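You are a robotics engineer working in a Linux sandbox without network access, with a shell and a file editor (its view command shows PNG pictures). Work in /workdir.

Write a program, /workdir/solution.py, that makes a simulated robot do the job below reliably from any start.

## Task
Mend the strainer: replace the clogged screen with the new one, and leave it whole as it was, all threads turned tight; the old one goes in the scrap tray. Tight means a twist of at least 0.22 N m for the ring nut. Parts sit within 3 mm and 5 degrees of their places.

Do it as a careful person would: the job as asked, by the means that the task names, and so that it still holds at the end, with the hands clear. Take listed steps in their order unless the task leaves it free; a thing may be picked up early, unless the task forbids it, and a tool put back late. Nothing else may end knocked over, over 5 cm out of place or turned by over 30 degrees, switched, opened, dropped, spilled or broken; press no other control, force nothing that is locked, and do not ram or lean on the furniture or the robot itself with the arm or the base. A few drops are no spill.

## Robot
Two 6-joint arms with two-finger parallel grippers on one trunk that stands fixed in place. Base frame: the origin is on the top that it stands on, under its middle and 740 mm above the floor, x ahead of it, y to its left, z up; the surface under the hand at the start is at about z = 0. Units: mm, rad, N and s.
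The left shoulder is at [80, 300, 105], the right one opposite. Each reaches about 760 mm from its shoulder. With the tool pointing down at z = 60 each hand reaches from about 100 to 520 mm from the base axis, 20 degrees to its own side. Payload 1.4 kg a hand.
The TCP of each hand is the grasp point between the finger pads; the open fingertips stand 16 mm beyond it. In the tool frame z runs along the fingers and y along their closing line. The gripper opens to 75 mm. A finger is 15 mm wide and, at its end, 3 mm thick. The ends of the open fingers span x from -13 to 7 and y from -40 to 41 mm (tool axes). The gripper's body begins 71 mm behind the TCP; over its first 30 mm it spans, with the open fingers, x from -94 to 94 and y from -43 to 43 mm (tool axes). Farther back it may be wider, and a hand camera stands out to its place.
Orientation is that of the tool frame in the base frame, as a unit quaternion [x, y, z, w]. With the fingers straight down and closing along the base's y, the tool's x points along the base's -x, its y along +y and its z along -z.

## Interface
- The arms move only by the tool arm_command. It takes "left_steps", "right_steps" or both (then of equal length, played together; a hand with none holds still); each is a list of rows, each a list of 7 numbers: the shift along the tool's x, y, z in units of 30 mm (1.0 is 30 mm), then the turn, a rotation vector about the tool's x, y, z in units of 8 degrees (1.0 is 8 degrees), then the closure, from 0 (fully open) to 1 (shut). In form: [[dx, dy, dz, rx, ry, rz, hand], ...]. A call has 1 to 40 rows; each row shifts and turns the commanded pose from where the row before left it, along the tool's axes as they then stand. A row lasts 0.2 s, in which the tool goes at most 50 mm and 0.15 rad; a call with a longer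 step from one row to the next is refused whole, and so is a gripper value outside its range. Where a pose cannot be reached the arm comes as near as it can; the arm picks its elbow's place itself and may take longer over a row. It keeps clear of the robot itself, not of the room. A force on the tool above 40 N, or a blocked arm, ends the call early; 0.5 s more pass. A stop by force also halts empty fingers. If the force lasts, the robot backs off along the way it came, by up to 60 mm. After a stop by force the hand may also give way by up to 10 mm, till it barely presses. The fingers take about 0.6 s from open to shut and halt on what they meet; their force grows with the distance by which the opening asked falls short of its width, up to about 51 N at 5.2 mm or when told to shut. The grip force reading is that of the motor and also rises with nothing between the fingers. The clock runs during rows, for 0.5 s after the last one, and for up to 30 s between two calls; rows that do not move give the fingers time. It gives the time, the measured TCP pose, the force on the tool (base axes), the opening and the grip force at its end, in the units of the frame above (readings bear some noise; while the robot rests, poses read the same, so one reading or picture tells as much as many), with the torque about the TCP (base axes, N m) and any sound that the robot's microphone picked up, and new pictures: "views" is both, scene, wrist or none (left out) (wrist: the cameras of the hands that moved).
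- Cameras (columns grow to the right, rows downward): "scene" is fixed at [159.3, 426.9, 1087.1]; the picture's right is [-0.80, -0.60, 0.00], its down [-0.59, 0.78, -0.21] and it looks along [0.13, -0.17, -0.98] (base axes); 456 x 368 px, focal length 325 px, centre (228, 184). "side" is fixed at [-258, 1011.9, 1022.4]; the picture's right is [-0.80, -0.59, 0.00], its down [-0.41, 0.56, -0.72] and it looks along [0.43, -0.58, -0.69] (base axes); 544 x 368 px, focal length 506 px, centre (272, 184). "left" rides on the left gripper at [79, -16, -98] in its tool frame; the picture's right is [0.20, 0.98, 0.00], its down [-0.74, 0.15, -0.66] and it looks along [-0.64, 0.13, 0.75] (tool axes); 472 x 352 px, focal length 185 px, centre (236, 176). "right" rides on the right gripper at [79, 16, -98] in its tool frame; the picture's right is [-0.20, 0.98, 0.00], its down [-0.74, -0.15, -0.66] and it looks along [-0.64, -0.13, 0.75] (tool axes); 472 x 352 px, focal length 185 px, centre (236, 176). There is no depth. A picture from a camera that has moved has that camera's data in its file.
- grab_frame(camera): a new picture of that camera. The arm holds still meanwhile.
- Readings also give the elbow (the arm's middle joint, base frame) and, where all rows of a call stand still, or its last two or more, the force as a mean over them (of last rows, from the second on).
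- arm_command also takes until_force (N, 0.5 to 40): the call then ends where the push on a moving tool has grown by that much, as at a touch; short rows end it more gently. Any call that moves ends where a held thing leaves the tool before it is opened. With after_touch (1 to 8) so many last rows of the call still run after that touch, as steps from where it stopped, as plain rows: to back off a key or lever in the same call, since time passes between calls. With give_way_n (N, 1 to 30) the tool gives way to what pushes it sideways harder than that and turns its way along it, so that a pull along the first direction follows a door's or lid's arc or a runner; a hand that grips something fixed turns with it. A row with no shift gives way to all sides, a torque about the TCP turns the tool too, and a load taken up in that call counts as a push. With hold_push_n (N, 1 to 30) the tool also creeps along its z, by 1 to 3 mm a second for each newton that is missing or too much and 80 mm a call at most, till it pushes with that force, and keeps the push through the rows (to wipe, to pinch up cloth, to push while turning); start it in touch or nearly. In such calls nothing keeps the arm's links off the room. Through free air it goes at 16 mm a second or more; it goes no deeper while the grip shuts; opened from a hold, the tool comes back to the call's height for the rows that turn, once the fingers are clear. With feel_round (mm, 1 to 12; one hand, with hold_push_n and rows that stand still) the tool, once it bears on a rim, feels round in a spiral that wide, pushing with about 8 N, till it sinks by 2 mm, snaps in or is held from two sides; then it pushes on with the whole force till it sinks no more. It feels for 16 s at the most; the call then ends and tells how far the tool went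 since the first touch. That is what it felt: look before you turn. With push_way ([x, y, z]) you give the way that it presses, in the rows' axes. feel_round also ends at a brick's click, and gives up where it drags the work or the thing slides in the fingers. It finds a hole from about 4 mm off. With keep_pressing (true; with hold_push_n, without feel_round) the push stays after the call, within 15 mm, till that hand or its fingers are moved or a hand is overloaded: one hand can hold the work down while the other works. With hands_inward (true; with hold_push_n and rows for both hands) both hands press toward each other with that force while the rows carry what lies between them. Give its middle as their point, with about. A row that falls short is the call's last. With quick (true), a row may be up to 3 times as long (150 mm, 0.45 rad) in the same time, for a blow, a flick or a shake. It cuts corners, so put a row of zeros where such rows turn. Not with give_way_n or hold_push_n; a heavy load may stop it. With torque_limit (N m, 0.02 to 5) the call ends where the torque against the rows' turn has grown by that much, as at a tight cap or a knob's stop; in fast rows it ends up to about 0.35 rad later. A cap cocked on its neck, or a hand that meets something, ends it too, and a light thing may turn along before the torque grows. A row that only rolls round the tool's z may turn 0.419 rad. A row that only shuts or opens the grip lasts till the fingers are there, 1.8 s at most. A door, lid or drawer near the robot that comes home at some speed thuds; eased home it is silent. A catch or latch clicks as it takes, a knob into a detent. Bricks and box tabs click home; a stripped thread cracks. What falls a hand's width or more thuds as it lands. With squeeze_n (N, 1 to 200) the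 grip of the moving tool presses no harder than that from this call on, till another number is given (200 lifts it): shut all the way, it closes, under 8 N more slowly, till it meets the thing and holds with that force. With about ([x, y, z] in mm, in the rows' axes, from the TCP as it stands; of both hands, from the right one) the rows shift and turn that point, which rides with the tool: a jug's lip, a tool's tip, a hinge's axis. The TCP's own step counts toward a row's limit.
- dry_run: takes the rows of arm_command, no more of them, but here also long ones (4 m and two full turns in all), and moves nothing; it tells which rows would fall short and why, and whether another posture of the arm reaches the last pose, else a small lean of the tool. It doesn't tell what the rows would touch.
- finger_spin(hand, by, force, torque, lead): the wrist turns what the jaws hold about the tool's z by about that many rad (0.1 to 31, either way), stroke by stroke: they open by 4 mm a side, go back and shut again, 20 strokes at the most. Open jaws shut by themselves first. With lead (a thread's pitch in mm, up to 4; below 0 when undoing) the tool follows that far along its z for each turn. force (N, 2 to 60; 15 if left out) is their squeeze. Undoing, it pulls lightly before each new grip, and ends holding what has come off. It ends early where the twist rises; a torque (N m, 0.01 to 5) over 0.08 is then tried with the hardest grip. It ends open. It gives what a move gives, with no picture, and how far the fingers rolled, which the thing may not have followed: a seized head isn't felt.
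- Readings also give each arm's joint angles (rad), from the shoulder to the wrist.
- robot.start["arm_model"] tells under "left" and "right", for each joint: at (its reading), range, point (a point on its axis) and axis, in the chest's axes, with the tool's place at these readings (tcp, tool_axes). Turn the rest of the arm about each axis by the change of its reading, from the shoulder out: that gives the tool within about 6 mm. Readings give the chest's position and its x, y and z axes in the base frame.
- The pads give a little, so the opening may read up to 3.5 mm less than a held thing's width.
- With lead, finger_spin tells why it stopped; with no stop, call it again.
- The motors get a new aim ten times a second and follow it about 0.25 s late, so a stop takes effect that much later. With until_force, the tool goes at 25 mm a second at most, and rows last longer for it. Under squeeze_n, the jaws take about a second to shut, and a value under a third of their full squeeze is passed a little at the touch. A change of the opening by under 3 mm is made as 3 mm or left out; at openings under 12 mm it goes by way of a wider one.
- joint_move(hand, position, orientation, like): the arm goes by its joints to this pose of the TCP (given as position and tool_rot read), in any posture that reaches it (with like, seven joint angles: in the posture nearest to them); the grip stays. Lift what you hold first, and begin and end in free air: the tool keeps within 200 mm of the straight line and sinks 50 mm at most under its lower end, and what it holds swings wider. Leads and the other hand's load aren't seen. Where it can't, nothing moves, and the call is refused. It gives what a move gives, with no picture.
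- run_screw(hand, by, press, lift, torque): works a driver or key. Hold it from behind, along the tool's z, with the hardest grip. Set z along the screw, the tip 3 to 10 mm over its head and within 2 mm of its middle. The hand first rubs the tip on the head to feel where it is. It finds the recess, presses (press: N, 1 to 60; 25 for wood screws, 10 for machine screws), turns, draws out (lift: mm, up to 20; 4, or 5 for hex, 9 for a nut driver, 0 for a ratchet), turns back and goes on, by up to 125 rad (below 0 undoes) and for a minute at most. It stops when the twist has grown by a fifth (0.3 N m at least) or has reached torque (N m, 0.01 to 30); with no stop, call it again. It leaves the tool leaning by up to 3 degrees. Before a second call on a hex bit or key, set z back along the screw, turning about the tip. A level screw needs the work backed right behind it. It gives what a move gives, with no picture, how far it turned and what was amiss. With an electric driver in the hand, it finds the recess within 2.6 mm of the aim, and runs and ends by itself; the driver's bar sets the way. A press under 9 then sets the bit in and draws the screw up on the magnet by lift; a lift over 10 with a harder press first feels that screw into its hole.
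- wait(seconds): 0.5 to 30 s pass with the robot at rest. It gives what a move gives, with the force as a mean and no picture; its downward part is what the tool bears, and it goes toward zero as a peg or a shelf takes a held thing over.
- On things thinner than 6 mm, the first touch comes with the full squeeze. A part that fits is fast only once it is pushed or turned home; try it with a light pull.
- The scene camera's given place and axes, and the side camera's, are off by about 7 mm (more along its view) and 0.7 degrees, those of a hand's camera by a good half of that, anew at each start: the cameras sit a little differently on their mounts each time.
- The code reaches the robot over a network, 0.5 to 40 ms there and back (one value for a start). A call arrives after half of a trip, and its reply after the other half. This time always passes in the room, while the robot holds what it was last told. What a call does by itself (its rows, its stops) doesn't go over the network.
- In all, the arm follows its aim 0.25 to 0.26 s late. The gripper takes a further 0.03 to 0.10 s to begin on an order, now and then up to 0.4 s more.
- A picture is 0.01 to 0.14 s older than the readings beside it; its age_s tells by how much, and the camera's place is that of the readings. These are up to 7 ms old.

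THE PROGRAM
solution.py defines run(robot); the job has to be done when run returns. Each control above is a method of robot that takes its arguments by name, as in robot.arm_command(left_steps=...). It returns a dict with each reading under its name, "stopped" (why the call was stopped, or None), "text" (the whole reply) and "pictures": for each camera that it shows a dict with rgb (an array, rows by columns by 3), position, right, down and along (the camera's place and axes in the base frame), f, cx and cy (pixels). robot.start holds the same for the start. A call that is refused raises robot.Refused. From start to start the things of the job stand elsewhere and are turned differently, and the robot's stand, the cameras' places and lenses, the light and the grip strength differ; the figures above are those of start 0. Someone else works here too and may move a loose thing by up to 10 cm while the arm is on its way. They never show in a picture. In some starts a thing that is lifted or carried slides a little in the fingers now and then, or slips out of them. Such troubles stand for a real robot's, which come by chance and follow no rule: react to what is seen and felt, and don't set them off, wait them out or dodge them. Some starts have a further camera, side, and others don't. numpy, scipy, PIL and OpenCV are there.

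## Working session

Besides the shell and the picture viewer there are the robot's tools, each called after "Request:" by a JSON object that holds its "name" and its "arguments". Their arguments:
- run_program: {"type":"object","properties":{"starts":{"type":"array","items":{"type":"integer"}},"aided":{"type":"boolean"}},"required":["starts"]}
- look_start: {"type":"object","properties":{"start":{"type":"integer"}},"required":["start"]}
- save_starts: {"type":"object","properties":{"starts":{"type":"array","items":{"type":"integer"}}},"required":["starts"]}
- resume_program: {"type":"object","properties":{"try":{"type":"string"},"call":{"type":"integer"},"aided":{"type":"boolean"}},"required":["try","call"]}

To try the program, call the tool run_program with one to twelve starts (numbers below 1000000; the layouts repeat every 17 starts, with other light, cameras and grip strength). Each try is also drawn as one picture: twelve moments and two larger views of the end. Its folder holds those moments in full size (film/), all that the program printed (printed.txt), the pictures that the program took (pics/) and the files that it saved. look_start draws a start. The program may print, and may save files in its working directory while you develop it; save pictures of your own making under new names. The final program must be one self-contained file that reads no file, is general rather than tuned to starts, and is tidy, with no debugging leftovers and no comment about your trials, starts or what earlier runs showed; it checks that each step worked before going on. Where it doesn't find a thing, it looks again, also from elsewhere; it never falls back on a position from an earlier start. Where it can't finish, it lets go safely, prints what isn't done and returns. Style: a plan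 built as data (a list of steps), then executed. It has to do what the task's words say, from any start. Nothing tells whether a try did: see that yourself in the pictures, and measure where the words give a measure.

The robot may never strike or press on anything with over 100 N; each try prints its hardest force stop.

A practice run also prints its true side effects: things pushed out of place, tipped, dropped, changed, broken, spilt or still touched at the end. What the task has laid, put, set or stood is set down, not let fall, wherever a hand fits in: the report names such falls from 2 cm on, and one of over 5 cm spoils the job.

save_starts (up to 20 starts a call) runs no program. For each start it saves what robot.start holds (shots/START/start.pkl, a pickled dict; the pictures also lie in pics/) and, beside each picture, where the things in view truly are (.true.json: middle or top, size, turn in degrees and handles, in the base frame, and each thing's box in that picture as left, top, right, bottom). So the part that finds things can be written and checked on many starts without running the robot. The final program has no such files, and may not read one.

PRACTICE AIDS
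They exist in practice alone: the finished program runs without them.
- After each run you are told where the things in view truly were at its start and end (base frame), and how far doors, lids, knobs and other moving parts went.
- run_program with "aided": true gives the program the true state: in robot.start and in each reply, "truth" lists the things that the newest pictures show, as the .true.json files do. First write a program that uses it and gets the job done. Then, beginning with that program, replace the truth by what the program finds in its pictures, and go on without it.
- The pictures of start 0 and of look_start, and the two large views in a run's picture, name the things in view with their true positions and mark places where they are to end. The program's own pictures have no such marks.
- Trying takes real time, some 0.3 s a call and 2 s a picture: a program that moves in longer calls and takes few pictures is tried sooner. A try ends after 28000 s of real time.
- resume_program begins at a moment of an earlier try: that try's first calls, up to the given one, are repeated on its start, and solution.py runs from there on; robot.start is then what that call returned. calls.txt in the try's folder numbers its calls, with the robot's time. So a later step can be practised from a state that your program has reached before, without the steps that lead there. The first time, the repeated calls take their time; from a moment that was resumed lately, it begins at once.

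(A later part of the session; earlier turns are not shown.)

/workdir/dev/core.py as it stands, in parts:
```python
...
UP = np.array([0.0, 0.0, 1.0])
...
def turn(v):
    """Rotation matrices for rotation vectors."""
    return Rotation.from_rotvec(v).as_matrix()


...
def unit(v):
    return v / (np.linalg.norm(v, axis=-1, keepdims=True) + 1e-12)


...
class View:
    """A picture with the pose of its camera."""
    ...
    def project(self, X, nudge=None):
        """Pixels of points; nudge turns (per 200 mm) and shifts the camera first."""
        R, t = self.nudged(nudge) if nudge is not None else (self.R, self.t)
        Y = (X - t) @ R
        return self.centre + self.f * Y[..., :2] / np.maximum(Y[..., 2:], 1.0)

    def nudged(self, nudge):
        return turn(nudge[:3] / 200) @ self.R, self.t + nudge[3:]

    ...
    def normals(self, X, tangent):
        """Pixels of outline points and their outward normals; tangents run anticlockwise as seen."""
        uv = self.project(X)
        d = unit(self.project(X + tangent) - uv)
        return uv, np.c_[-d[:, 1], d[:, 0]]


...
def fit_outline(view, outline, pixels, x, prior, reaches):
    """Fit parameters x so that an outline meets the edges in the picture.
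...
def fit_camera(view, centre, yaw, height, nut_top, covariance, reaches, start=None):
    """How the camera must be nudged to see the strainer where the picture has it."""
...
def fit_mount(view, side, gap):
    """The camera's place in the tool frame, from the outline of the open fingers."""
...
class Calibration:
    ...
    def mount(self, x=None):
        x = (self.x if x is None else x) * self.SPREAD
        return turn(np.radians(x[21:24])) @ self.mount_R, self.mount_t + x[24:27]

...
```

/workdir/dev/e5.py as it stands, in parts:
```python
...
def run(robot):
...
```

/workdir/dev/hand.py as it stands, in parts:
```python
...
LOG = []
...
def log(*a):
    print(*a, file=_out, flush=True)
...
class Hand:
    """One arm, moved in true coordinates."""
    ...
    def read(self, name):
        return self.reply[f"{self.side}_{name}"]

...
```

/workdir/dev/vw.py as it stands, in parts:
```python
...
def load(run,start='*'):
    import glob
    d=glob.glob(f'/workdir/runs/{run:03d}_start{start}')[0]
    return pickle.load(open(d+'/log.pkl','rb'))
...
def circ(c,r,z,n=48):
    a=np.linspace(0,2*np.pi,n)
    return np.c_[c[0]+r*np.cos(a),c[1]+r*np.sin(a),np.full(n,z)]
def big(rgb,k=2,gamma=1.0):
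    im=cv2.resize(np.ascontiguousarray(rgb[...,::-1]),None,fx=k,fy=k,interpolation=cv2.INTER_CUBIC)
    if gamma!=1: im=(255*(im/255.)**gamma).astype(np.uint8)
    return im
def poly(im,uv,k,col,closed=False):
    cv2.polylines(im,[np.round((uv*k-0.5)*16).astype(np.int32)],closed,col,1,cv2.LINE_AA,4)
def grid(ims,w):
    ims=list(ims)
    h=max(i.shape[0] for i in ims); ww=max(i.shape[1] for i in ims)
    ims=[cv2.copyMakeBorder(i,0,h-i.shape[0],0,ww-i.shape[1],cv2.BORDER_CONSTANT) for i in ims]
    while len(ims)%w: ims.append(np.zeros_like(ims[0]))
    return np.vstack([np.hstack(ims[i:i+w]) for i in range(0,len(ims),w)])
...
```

View /workdir/view/a.png

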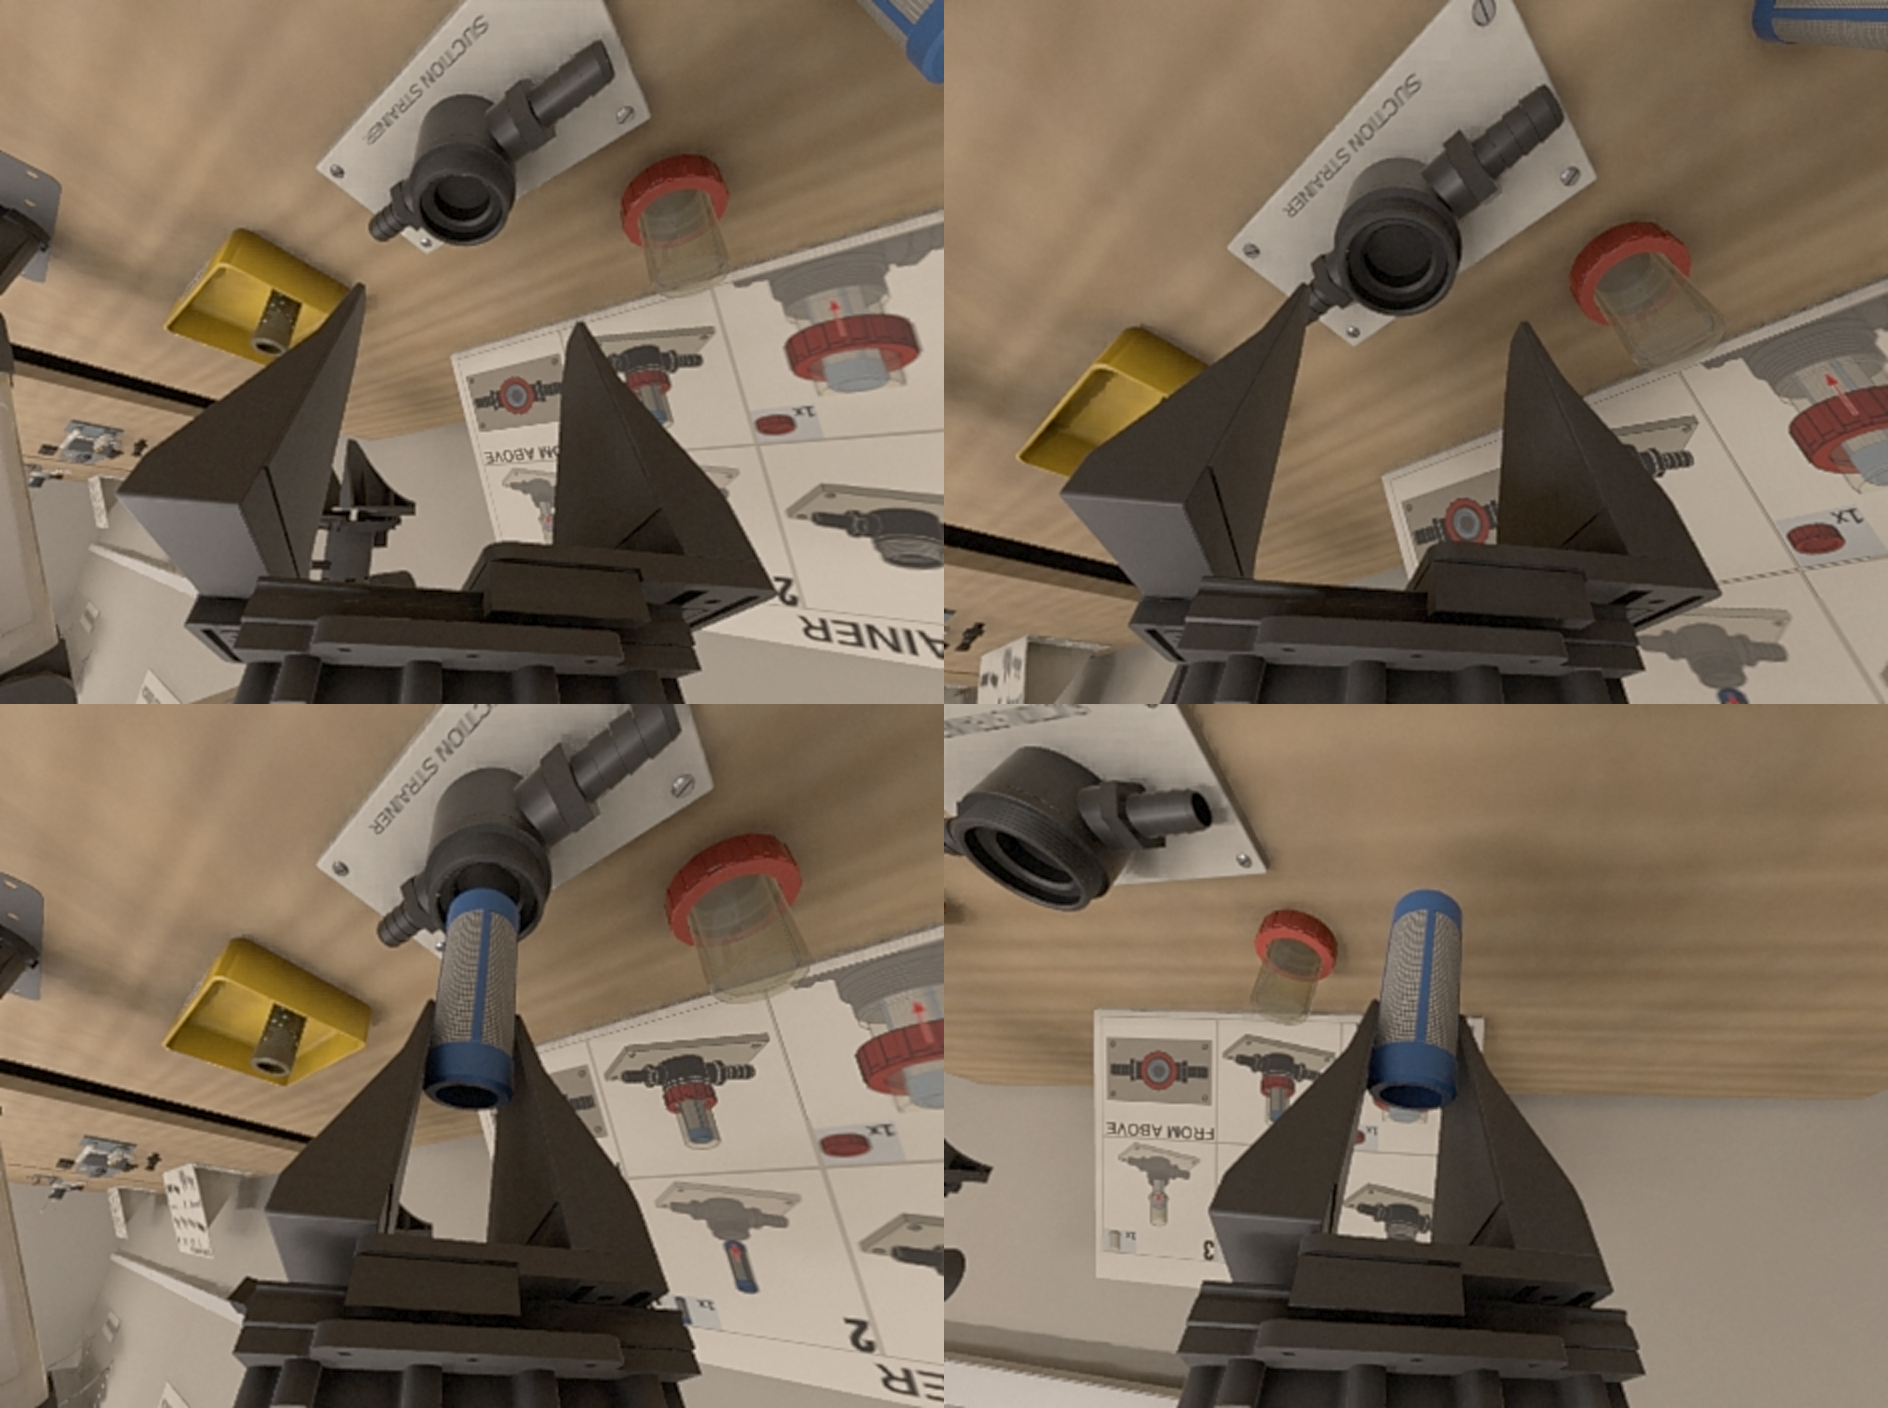

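View /workdir/view/b.png

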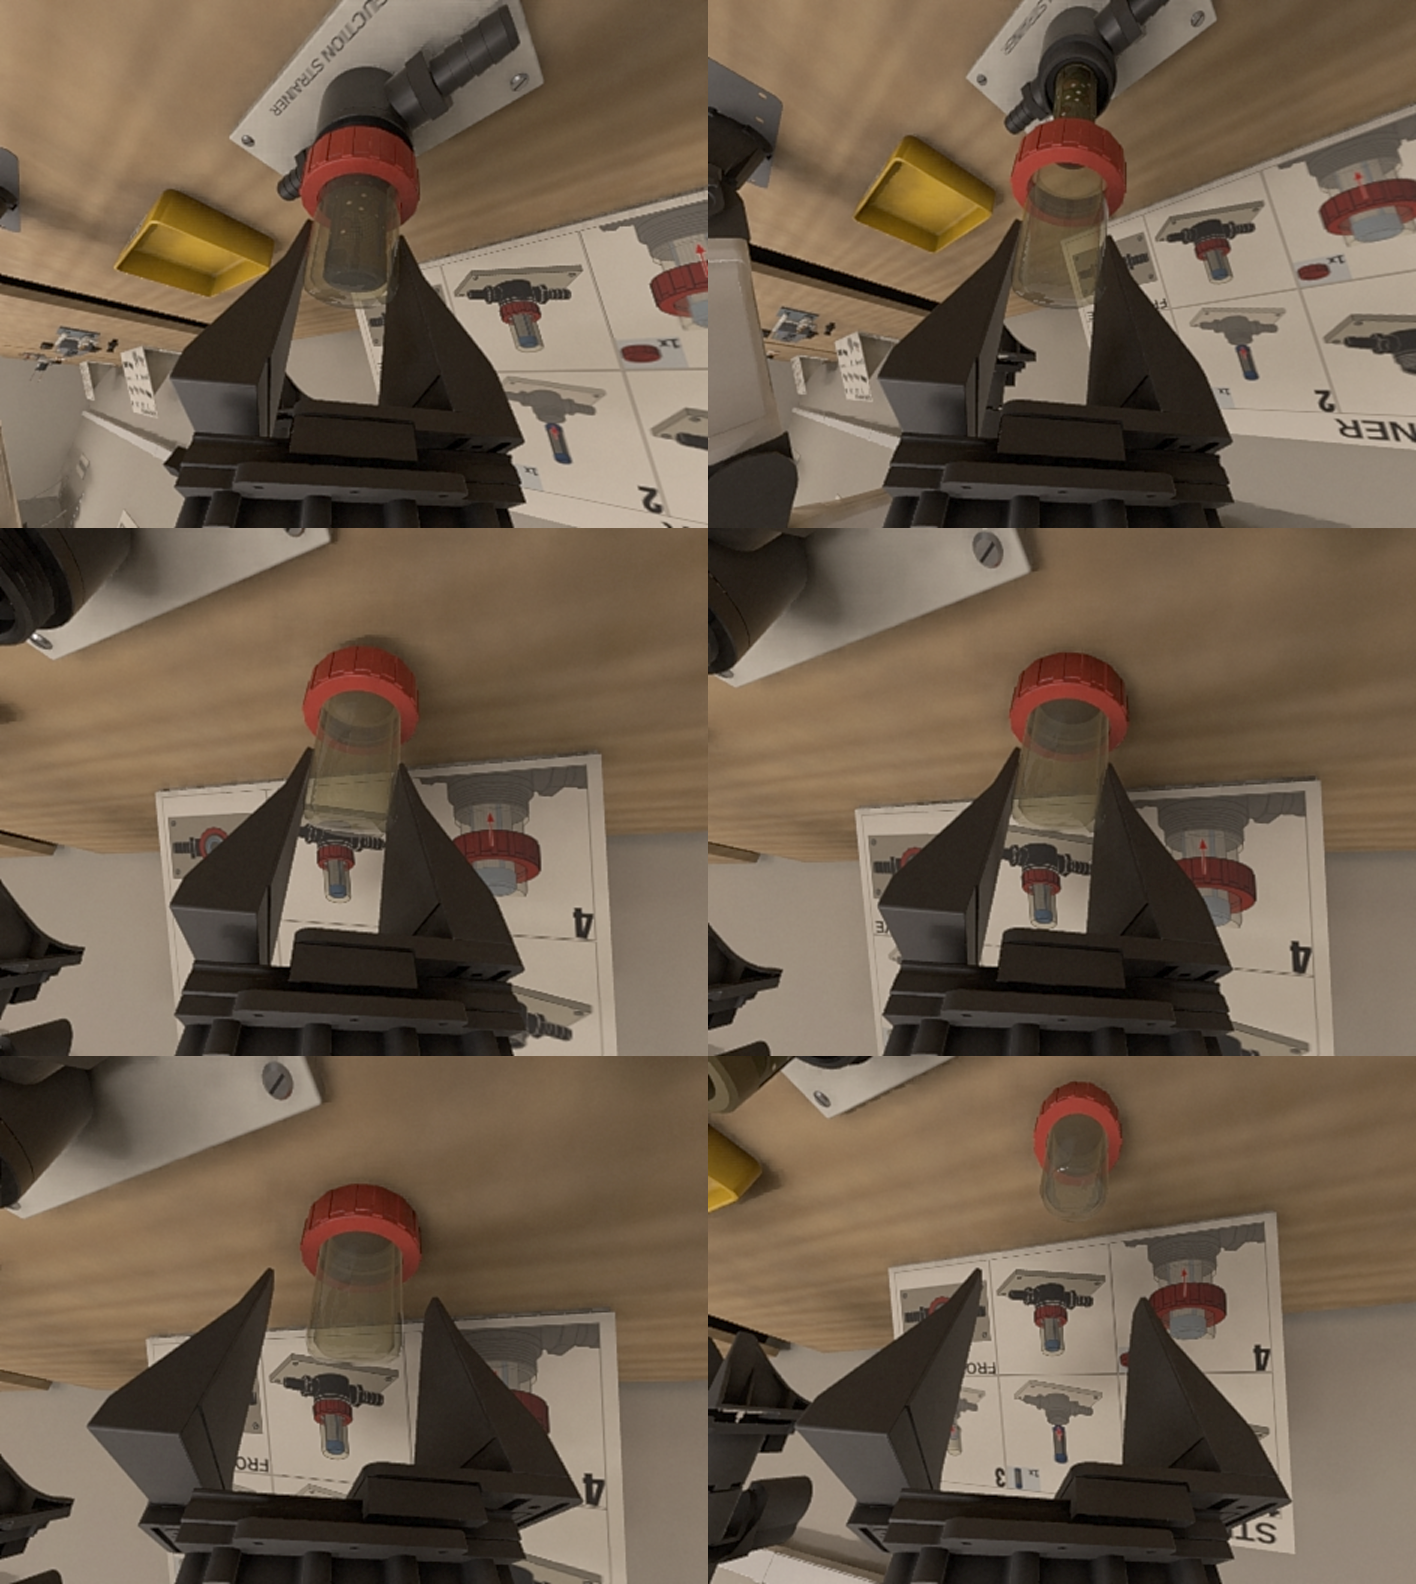

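```bash
cd /workdir/dev; cat > /tmp/z.py <<'E'
import sys; sys.path.insert(0,'/workdir/dev')
from vw import *
from core import *
st,L=load(6)
print([l for l in open('/workdir/runs/006_start2/log.txt') if 'mount' in l])
v0=View(st['pictures']['left']); R0=Rotation.from_quat(st['left_tool_rot']).as_matrix(); mR=R0.T@v0.R
mt,_=fit_mount(View(L[2][3]['pictures']['left'],mR,R0.T@(v0.t-st['left_position'])),'left',75)
c=np.array([250,50,0.])
ims=[]
for i in (110,112):
    _,P,R,r=L[i]; v=View(r['pictures']['left'],R@mR,P+R@mt)
    x,info,ag=fit_camera(v,c,np.radians(-90),62,None,np.eye(6)*9,(8,4,2)); print(x,ag)
    v=View(v.picture,*v.nudged(x)); print(v.t)
    u=v.project(c+UP*55).astype(int); k=8; 
    im=big(v.picture['rgb'],k,0.5)
    im2=im.copy()
    for rr,z,col in [(24.5,66,(0,255,0)),(20,66,(0,255,0)),(20,58,(255,0,0)),(15,58,(0,0,255)),(15,44,(0,255,255))]:
        poly(im2,v.project(circ(c,rr,z)),k,col)
    for j in (im,im2): ims.append(j[(u[1]-50)*k:(u[1]+45)*k,(u[0]-50)*k:(u[0]+50)*k])
cv2.imwrite('/workdir/view/a.png',grid(ims,2))
E
python /tmp/z.py
```

```text
['  mount [ 77.1 -16.1 -94.3] 0.9583333333333334\n']
[-1.58826938 -0.71447628 -0.53501125  0.49142003  0.56618106 -0.52461028] {'plate': (np.int64(75), np.float64(1.0))}
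[164.38377391 145.2289153  211.5345685 ]
[-2.63886561 -0.66282125 -0.42956547  1.00032292  1.24527957 -0.07560567] {'plate': (np.int64(82), np.float64(0.9879518072289156))}
[200.03680789 104.76003112 194.8870134 ]
```

View /workdir/view/a.png

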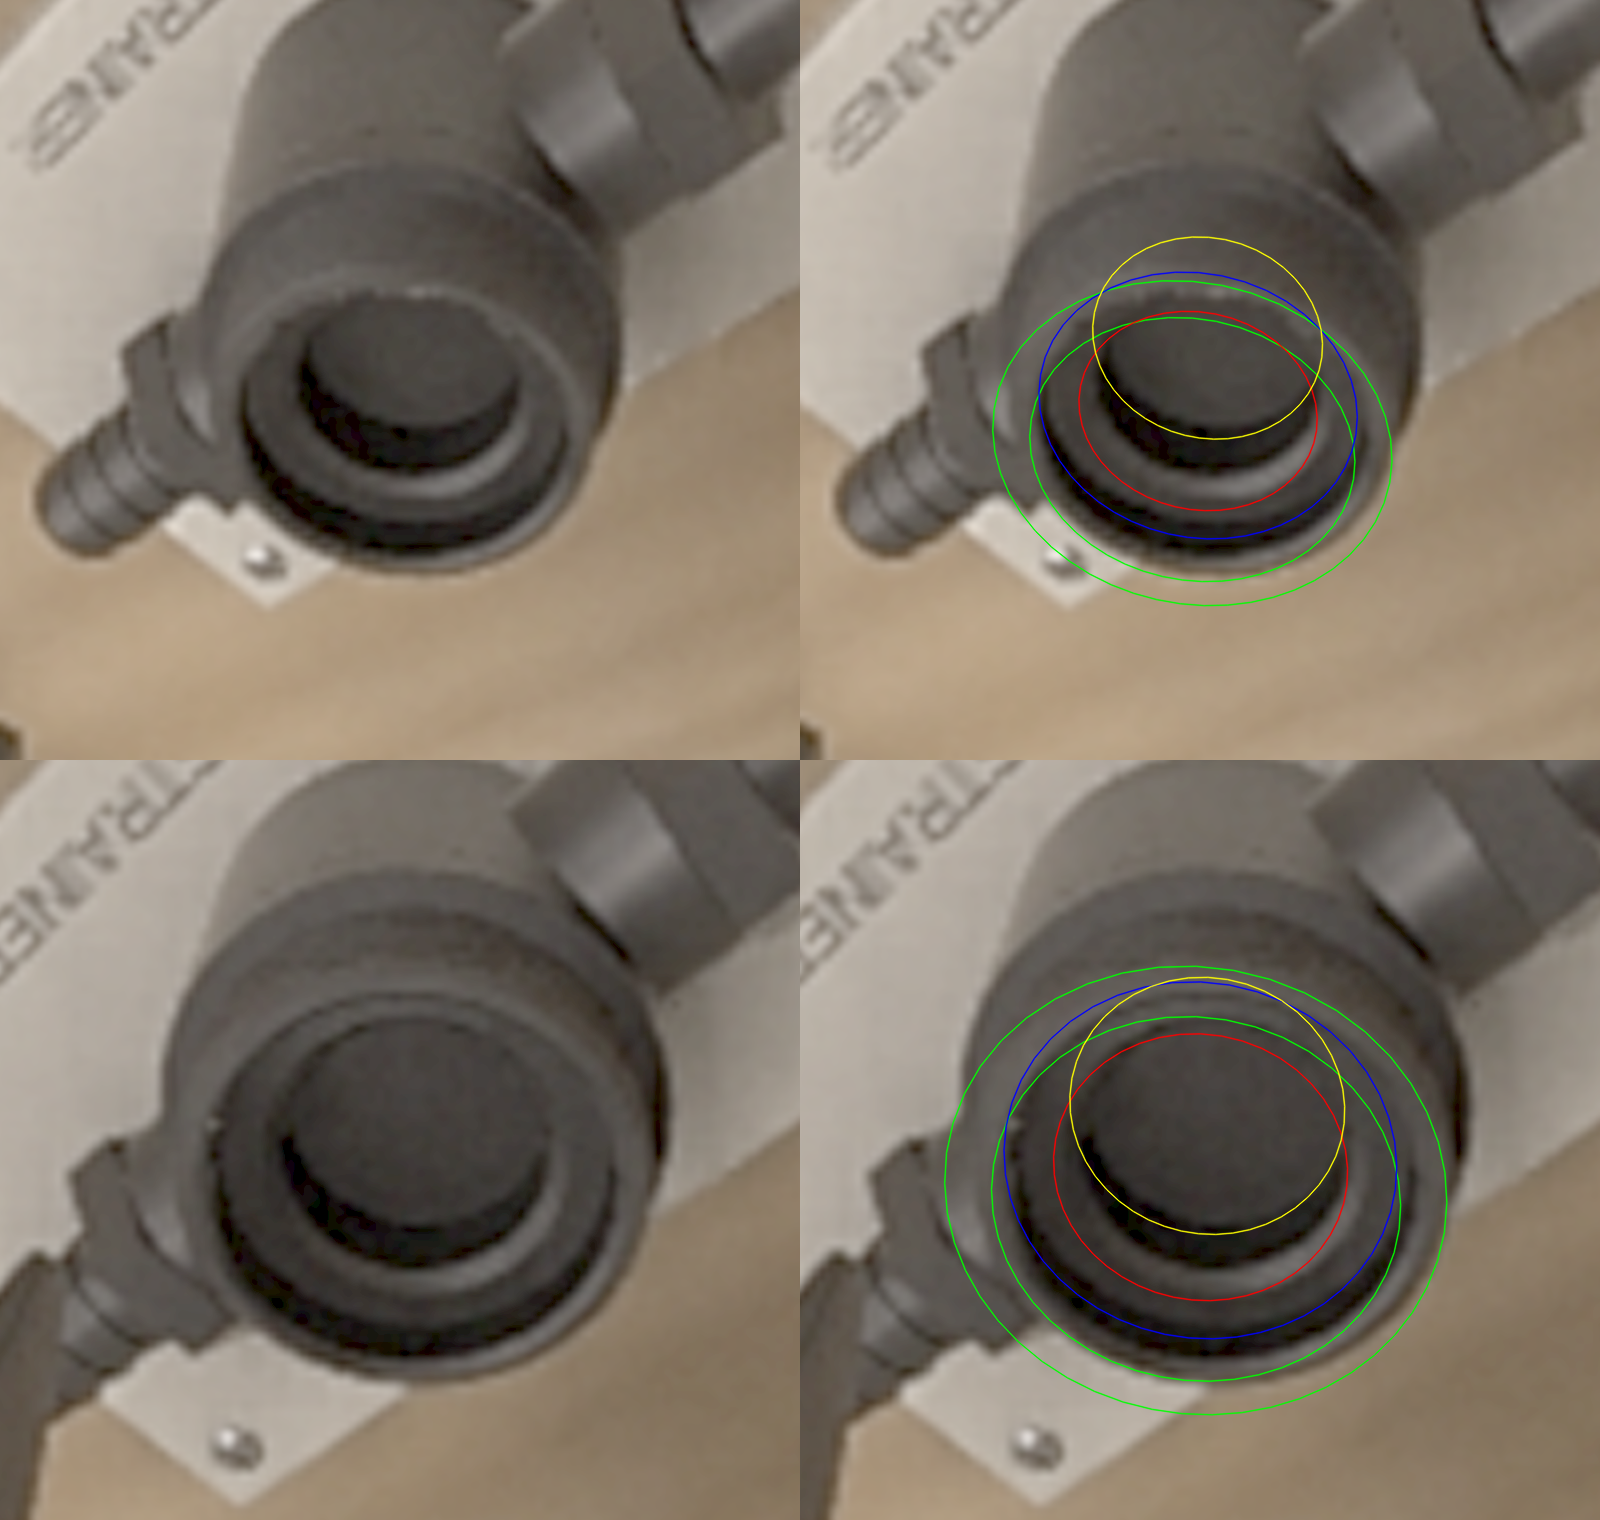

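```bash
cd /workdir/dev; cat > /tmp/z.py <<'E'
import sys; sys.path.insert(0,'/workdir/dev')
from vw import *
from core import *
st,L=load(6)
v0=View(st['pictures']['left']); R0=Rotation.from_quat(st['left_tool_rot']).as_matrix(); mR=R0.T@v0.R
mt=np.array([76.3,-16.1,-94.3])
ims=[]
for i,c in ((115,[285,219,0]),(117,[285,219,0]),(124,[285,219,0]),(136,[247,51,71])):
    _,P,R,r=L[i]; v=View(r['pictures']['left'],R@mR,P+R@mt); c=np.array(c,float)
    u=v.project(c+UP*45).astype(int); k=6; 
    im=big(v.picture['rgb'],k,0.6)
    im2=im.copy()
    for rr,z,col in [(14,0,(0,255,0)),(14,10,(0,255,0)),(14,68,(0,0,255)),(14,78,(0,255,255))]:
        poly(im2,v.project(circ(c,rr,z+c[2])),k,col)
    y0=max(0,u[1]-70)
    ims.append([j[y0*k:(y0+135)*k,(u[0]-38)*k:(u[0]+38)*k] for j in (im,im2)])
cv2.imwrite('/workdir/view/a.png',grid([i[0] for i in ims]+[i[1] for i in ims],4))
E
python /tmp/z.py
```

```text
(no output)
```

View /workdir/view/a.png

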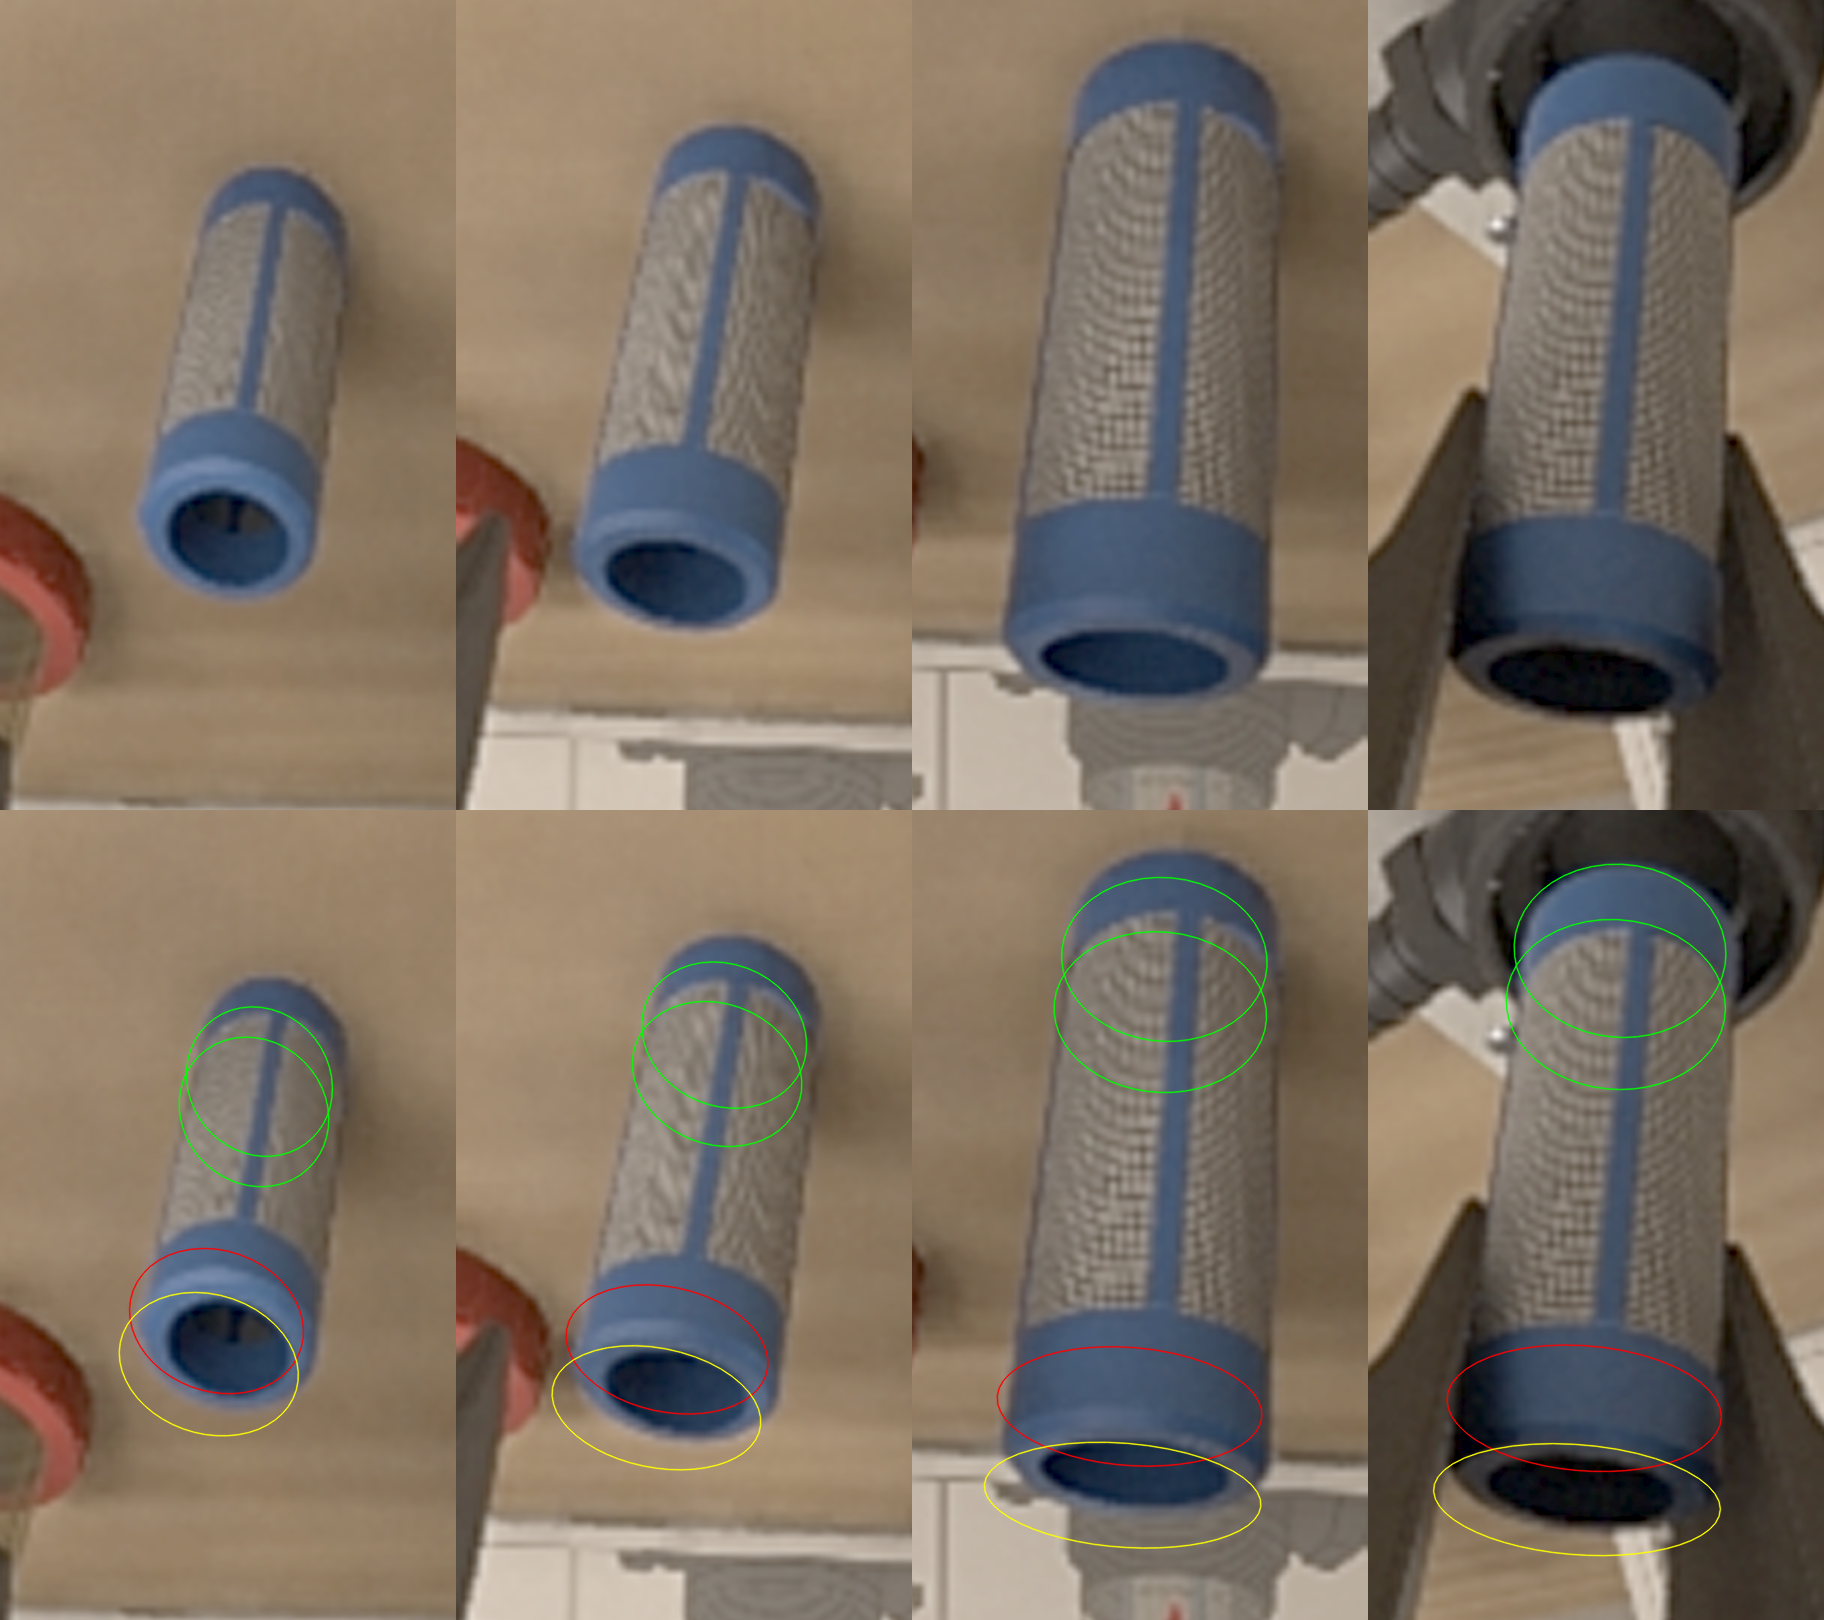

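```bash
cd /workdir/dev; cat > parts.py <<'E'


# ---------------------------------------------------------------- round parts

def frame_of(axis):
    """Axes whose z is the given one."""
    x = unit(np.cross(np.eye(3)[np.abs(axis).argmin()], axis))
    return np.c_[x, np.cross(axis, x), axis]


def rim_points(eye, profiles, count=48):
    """Visible outline of a round part in its own axes: points and tangents.

    A profile is a coloured band, listed as (radius, height) from its lower end up. Where
    it doesn't end on the axis, it borders on another colour.
    """
    a = (np.arange(count) + 0.5) * 2 * np.pi / count
    out = np.c_[np.cos(a), np.sin(a), 0 * a]
    points, tangents, outward = [], [], []
    for profile in profiles:
        corners = np.array(profile, float)
        faces = unit(np.diff(corners, axis=0))
        lit = [(out @ eye - r) * dz - (eye[2] - z) * dr > 0 for (r, z), (dr, dz) in zip(corners, faces)]
        for k, (r, z) in enumerate(corners):
            if k == 0 or k == len(faces):
                seen, (dr, dz) = lit[k and -1] & (r > 0), faces[-1] if k else -faces[0]
            else:
                seen, (dr, dz) = lit[k - 1] != lit[k], faces[k - 1] - faces[k]
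            points.append(out[seen] * r + UP * z)
            tangents.append(np.cross(UP, out[seen]))
            outward.append(out[seen] * dr + UP * dz)
            if k and r == corners[k - 1, 0] and np.hypot(*eye[:2]) > r:
                for way in (-1, 1):
                    side = turn(UP * way * np.arccos(r / np.hypot(*eye[:2]))) @ unit(eye * [1, 1, 0])
                    points.append(side * r + np.outer(np.linspace(corners[k - 1, 1], z, 5)[1:-1], UP))
                    tangents.append(np.tile(UP, (3, 1)))
                    outward.append(np.tile(side, (3, 1)))
    X, T, out = np.vstack(points), np.vstack(tangents), np.vstack(outward)
    return X, T * np.sign((np.cross(out, T) * (eye - X)).sum(1, keepdims=True))


def fit_part(view, kind, profiles, foot, axis, prior, reaches=(8, 4, 2)):
    """Fit a round part's foot and axis to its outline; prior(foot, axis) gives further residuals."""
    frame = frame_of(axis)
    pose = lambda x: (foot + x[:3], frame @ turn([x[3] / 50, x[4] / 50, 0]))

    def outline(x):
        p, R = pose(x)
        X, T = rim_points((view.t - p) @ R, profiles)
        return [(kind, X, *view.normals(p + X @ R.T, T @ R.T), 1.0)]

    def pixels(x, X):
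        p, R = pose(x)
        return view.project(p + X @ R.T)

    x, info, agree = fit_outline(view, outline, pixels, np.zeros(5), lambda x: prior(pose(x)[0], pose(x)[1][:, 2]), reaches)
    return pose(x)[0], pose(x)[1][:, 2], agree.get(kind, (0, 0.0))
E
cat > replay.py <<'E'
import sys,os,pickle,glob
class Stop(Exception): pass
class Replay:
    def __init__(s,run,n=None,start='*',real=None):
        s.start,s.L=pickle.load(open(glob.glob(f'/workdir/runs/{run:03d}_start{start}')[0]+'/log.pkl','rb'))
        s.i=0; s.n=len(s.L) if n is None else n; s.real=real
        s.Refused=real.Refused if real else Stop
    def __getattr__(s,name):
        def call(**k):
            if s.i>=s.n:
                if s.real is None: raise Stop()
                return getattr(s.real,name)(**k)
            s.i+=1
            return s.L[s.i-1][3]
        return call
E
cat > /tmp/mk.py <<'E'
import sys; sys.path.insert(0,'/workdir/dev')
import os; os.chdir('/tmp')
exec(''.join(open('/workdir/dev/'+f).read() for f in ('core.py','parts.py','hand.py','e5.py')))
from replay import *
VIEWS={}
old=Hand.look
def look(self):
    v=old(self); VIEWS[len(LOG)-1]=(v.picture,v.R,v.t,self.pose(),self.calibration.mount(),LOG[-1][3].get('truth')); return v
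Hand.look=look
save=lambda r:None
run(Replay(6))
pickle.dump(VIEWS,open('/tmp/v6.pkl','wb'))
E
time python /tmp/mk.py
cat > /tmp/z.py <<'E'
import sys; sys.path.insert(0,'/workdir/dev')
from vw import *
exec(''.join(open('/workdir/dev/'+f).read() for f in ('core.py','parts.py')))
np.set_printoptions(suppress=True,precision=2)
V=pickle.load(open('/tmp/v6.pkl','rb'))
print(V[136][4])
def prof(c,h,r=14): return [[(0,0),(r-c,0),(r,c),(r,h)],[(r,78-h),(r,78-c),(r-c,78),(0,78)]]
for c,h,r in [(2,12,14),(2,13,14),(2,14,14),(1.5,13,14),(2.5,13,14),(1.5,12,14)]:
  print(c,h,r); ims=[]
  for i in (115,117,124,126,128,136):
    pic,R,t,(P,Rt),_,tr=V[i]; v=View(pic,R,t)
    o=[o for o in tr if o['name']=='screen' and 'centre' in o][0]; f0=np.array(o['centre'])-UP*39
    prior=lambda f,a: np.r_[(f-f0)/20,(a-UP)/0.2]
    f,a,ag=fit_part(v,'blue',prof(c,h,r),f0,UP,prior)
    print(' ',i,f+a*39-o['centre'],np.degrees(a[:2]),ag, 'tool',(f+a*57-P)@Rt, np.degrees(a@Rt))
    if (c,h)==(2,13):
        k=6; im=big(pic['rgb'],k,0.6); F=frame_of(a); X,T=rim_points((t-f)@F,prof(c,h)); uv,n=v.normals(f+X@F.T,T@F.T)
        for p,q in zip(uv,n): poly(im,np.array([p,p+q*1.5]),k,(0,255,0))
        u=v.project(f+a*45).astype(int); y0=max(0,u[1]-70); ims.append(im[y0*k:(y0+135)*k,(u[0]-30)*k:(u[0]+30)*k])
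  if ims: cv2.imwrite('/workdir/view/a.png',grid(ims[:3]+ims[4:],5))
E
python /tmp/z.py
```

```text
(array([[ 0.2 , -0.74, -0.64],
       [ 0.98,  0.15,  0.13],
       [-0.  , -0.66,  0.75]]), array([ 76.62, -16.  , -94.14]))
2 12 14
  115 [-1.95  2.94 -2.18] [ 2.07 -0.51] (np.int64(82), np.float64(0.7735849056603774)) tool [ 15.47 -18.19  97.25] [-21.34  -0.02 -53.17]
  117 [-1.4   2.36 -2.63] [ 2.18 -0.44] (np.int64(89), np.float64(0.839622641509434)) tool [ -3.18 -19.07  50.84] [-21.27   0.06 -53.2 ]
  124 [-1.22  1.43 -2.55] [ 2.46 -0.71] (np.int64(86), np.float64(0.8269230769230769)) tool [0.68 0.57 2.35] [-21.65   0.23 -53.05]
  126 [-0.72  1.38 -3.3 ] [ 2.78 -1.44] (np.int64(80), np.float64(0.7692307692307693)) tool [ 0.57 -0.34  3.69] [-22.17  -0.47 -52.83]
  128 [ 2.61  1.23 -2.47] [ 3.23 -1.2 ] (np.int64(81), np.float64(0.7788461538461539)) tool [ 0.44 -0.17  3.92] [-22.26  -0.31 -52.79]
  136 [ 2.47 -1.5  -2.95] [ 1.31 -2.25] (np.int64(81), np.float64(0.7788461538461539)) tool [ 1.21 -0.48  2.74] [-22.06  -0.12 -52.88]
2 13 14
  115 [-1.04  2.57 -3.57] [ 3.08 -0.83] (np.int64(83), np.float64(0.7830188679245284)) tool [ 14.71 -18.25  99.01] [-22.32  -0.   -52.77]
  117 [-0.6   2.12 -3.44] [ 3.59 -1.07] (np.int64(88), np.float64(0.8301886792452831)) tool [ -4.14 -19.1   52.06] [-22.69  -0.11 -52.61]
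  124 [-0.69  1.27 -2.77] [ 4.15 -0.95] (np.int64(89), np.float64(0.8557692307692307)) tool [-0.25  0.71  2.95] [-23.18   0.58 -52.39]
  126 [-0.19  1.24 -3.51] [ 4.42 -1.88] (np.int64(81), np.float64(0.7788461538461539)) tool [-0.36 -0.25  4.29] [-23.72  -0.32 -52.15]
  128 [ 3.19  1.07 -2.73] [ 4.88 -1.58] (np.int64(85), np.float64(0.8173076923076923)) tool [-0.53 -0.09  4.58] [-23.82  -0.16 -52.11]
  136 [ 2.94 -1.83 -3.23] [ 2.4  -3.75] (np.int64(82), np.float64(0.7884615384615384)) tool [ 0.26 -0.32  3.42] [-23.77  -0.15 -52.13]
2 14 14
  115 [-0.11  2.25 -4.9 ] [ 4.02 -1.19] (np.int64(83), np.float64(0.7830188679245284)) tool [ 13.94 -18.28 100.72] [-23.26  -0.06 -52.36]
  117 [ 0.36  1.81 -4.31] [ 4.94 -1.62] (np.int64(84), np.float64(0.7924528301886793)) tool [ -5.22 -19.13  53.41] [-24.02  -0.21 -52.02]
  124 [ 0.06  1.14 -3.02] [ 5.72 -1.27] (np.int64(81), np.float64(0.7788461538461539)) tool [-1.34  0.91  3.64] [-24.63   0.81 -51.72]
  126 [ 0.79  1.05 -3.89] [ 6.1 -2.2] (np.int64(73), np.float64(0.6886792452830188)) tool [-1.64 -0.02  5.2 ] [-25.26  -0.06 -51.43]
  128 [ 4.27  0.84 -3.19] [ 6.58 -1.91] (np.int64(73), np.float64(0.7019230769230769)) tool [-1.9   0.1   5.61] [-25.37   0.06 -51.37]
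  136 [ 3.51 -2.46 -3.55] [ 3.54 -4.96] (np.int64(74), np.float64(0.7115384615384616)) tool [-0.89 -0.18  4.24] [-25.27   0.03 -51.42]
1.5 13 14
  115 [-0.24  2.27 -4.89] [ 3.11 -0.83] (np.int64(83), np.float64(0.7830188679245284)) tool [ 14.34 -18.28 100.55] [-22.35   0.   -52.76]
  117 [ 0.21  1.82 -4.33] [ 3.65 -1.08] (np.int64(88), np.float64(0.8301886792452831)) tool [ -4.67 -19.13  53.2 ] [-22.74  -0.09 -52.59]
  124 [-0.06  1.16 -3.2 ] [ 4.13 -0.94] (np.int64(88), np.float64(0.8461538461538461)) tool [-0.7   0.81  3.56] [-23.17   0.59 -52.4 ]
  126 [ 0.39  1.11 -3.88] [ 4.38 -1.82] (np.int64(77), np.float64(0.7403846153846154)) tool [-0.78 -0.16  4.82] [-23.67  -0.29 -52.18]
  128 [ 3.84  0.93 -3.16] [ 4.86 -1.58] (np.int64(81), np.float64(0.7788461538461539)) tool [-1.01 -0.02  5.2 ] [-23.79  -0.16 -52.12]
  136 [ 3.29 -2.23 -3.58] [ 2.33 -3.73] (np.int64(82), np.float64(0.7884615384615384)) tool [-0.1  -0.29  3.93] [-23.72  -0.19 -52.16]
2.5 13 14
  115 [-1.83  2.88 -2.22] [ 3.02 -0.83] (np.int64(84), np.float64(0.7924528301886793)) tool [ 15.07 -18.21  97.45] [-22.27  -0.02 -52.79]
  117 [-1.39  2.42 -2.55] [ 3.52 -1.05] (np.int64(88), np.float64(0.8301886792452831)) tool [ -3.61 -19.07  50.93] [-22.63  -0.11 -52.64]
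  124 [-1.29  1.4  -2.34] [ 4.11 -1.  ] (np.int64(89), np.float64(0.8557692307692307)) tool [0.18 0.61 2.33] [-23.17   0.52 -52.4 ]
  126 [-0.78  1.37 -3.1 ] [ 4.4  -1.91] (np.int64(81), np.float64(0.7788461538461539)) tool [ 0.06 -0.34  3.7 ] [-23.72  -0.36 -52.15]
  128 [ 2.58  1.21 -2.32] [ 4.91 -1.58] (np.int64(87), np.float64(0.8365384615384616)) tool [-0.09 -0.14  3.99] [-23.84  -0.15 -52.1 ]
  136 [ 2.56 -1.43 -2.85] [ 2.42 -3.73] (np.int64(82), np.float64(0.7884615384615384)) tool [ 0.64 -0.37  2.87] [-23.77  -0.12 -52.13]
1.5 12 14
  115 [-1.09  2.59 -3.61] [ 2.12 -0.5 ] (np.int64(84), np.float64(0.7924528301886793)) tool [ 15.07 -18.24  98.91] [-21.39   0.01 -53.15]
  117 [-0.62  2.09 -3.53] [ 2.31 -0.53] (np.int64(88), np.float64(0.8301886792452831)) tool [ -3.69 -19.1   51.98] [-21.42   0.01 -53.14]
  124 [-0.59  1.31 -3.03] [ 2.57 -0.7 ] (np.int64(88), np.float64(0.8461538461538461)) tool [0.21 0.69 3.02] [-21.74   0.28 -53.01]
  126 [-0.25  1.28 -3.62] [ 2.78 -1.46] (np.int64(81), np.float64(0.7788461538461539)) tool [ 0.23 -0.28  4.16] [-22.18  -0.48 -52.83]
  128 [ 3.1   1.12 -2.84] [ 3.24 -1.21] (np.int64(82), np.float64(0.7884615384615384)) tool [ 0.08 -0.12  4.43] [-22.28  -0.32 -52.79]
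  136 [ 2.86 -1.84 -3.35] [ 1.33 -2.43] (np.int64(83), np.float64(0.7980769230769231)) tool [ 0.83 -0.4   3.31] [-22.21  -0.21 -52.82]
real	0m1.667s
user	0m1.776s
sys	0m0.072s
```

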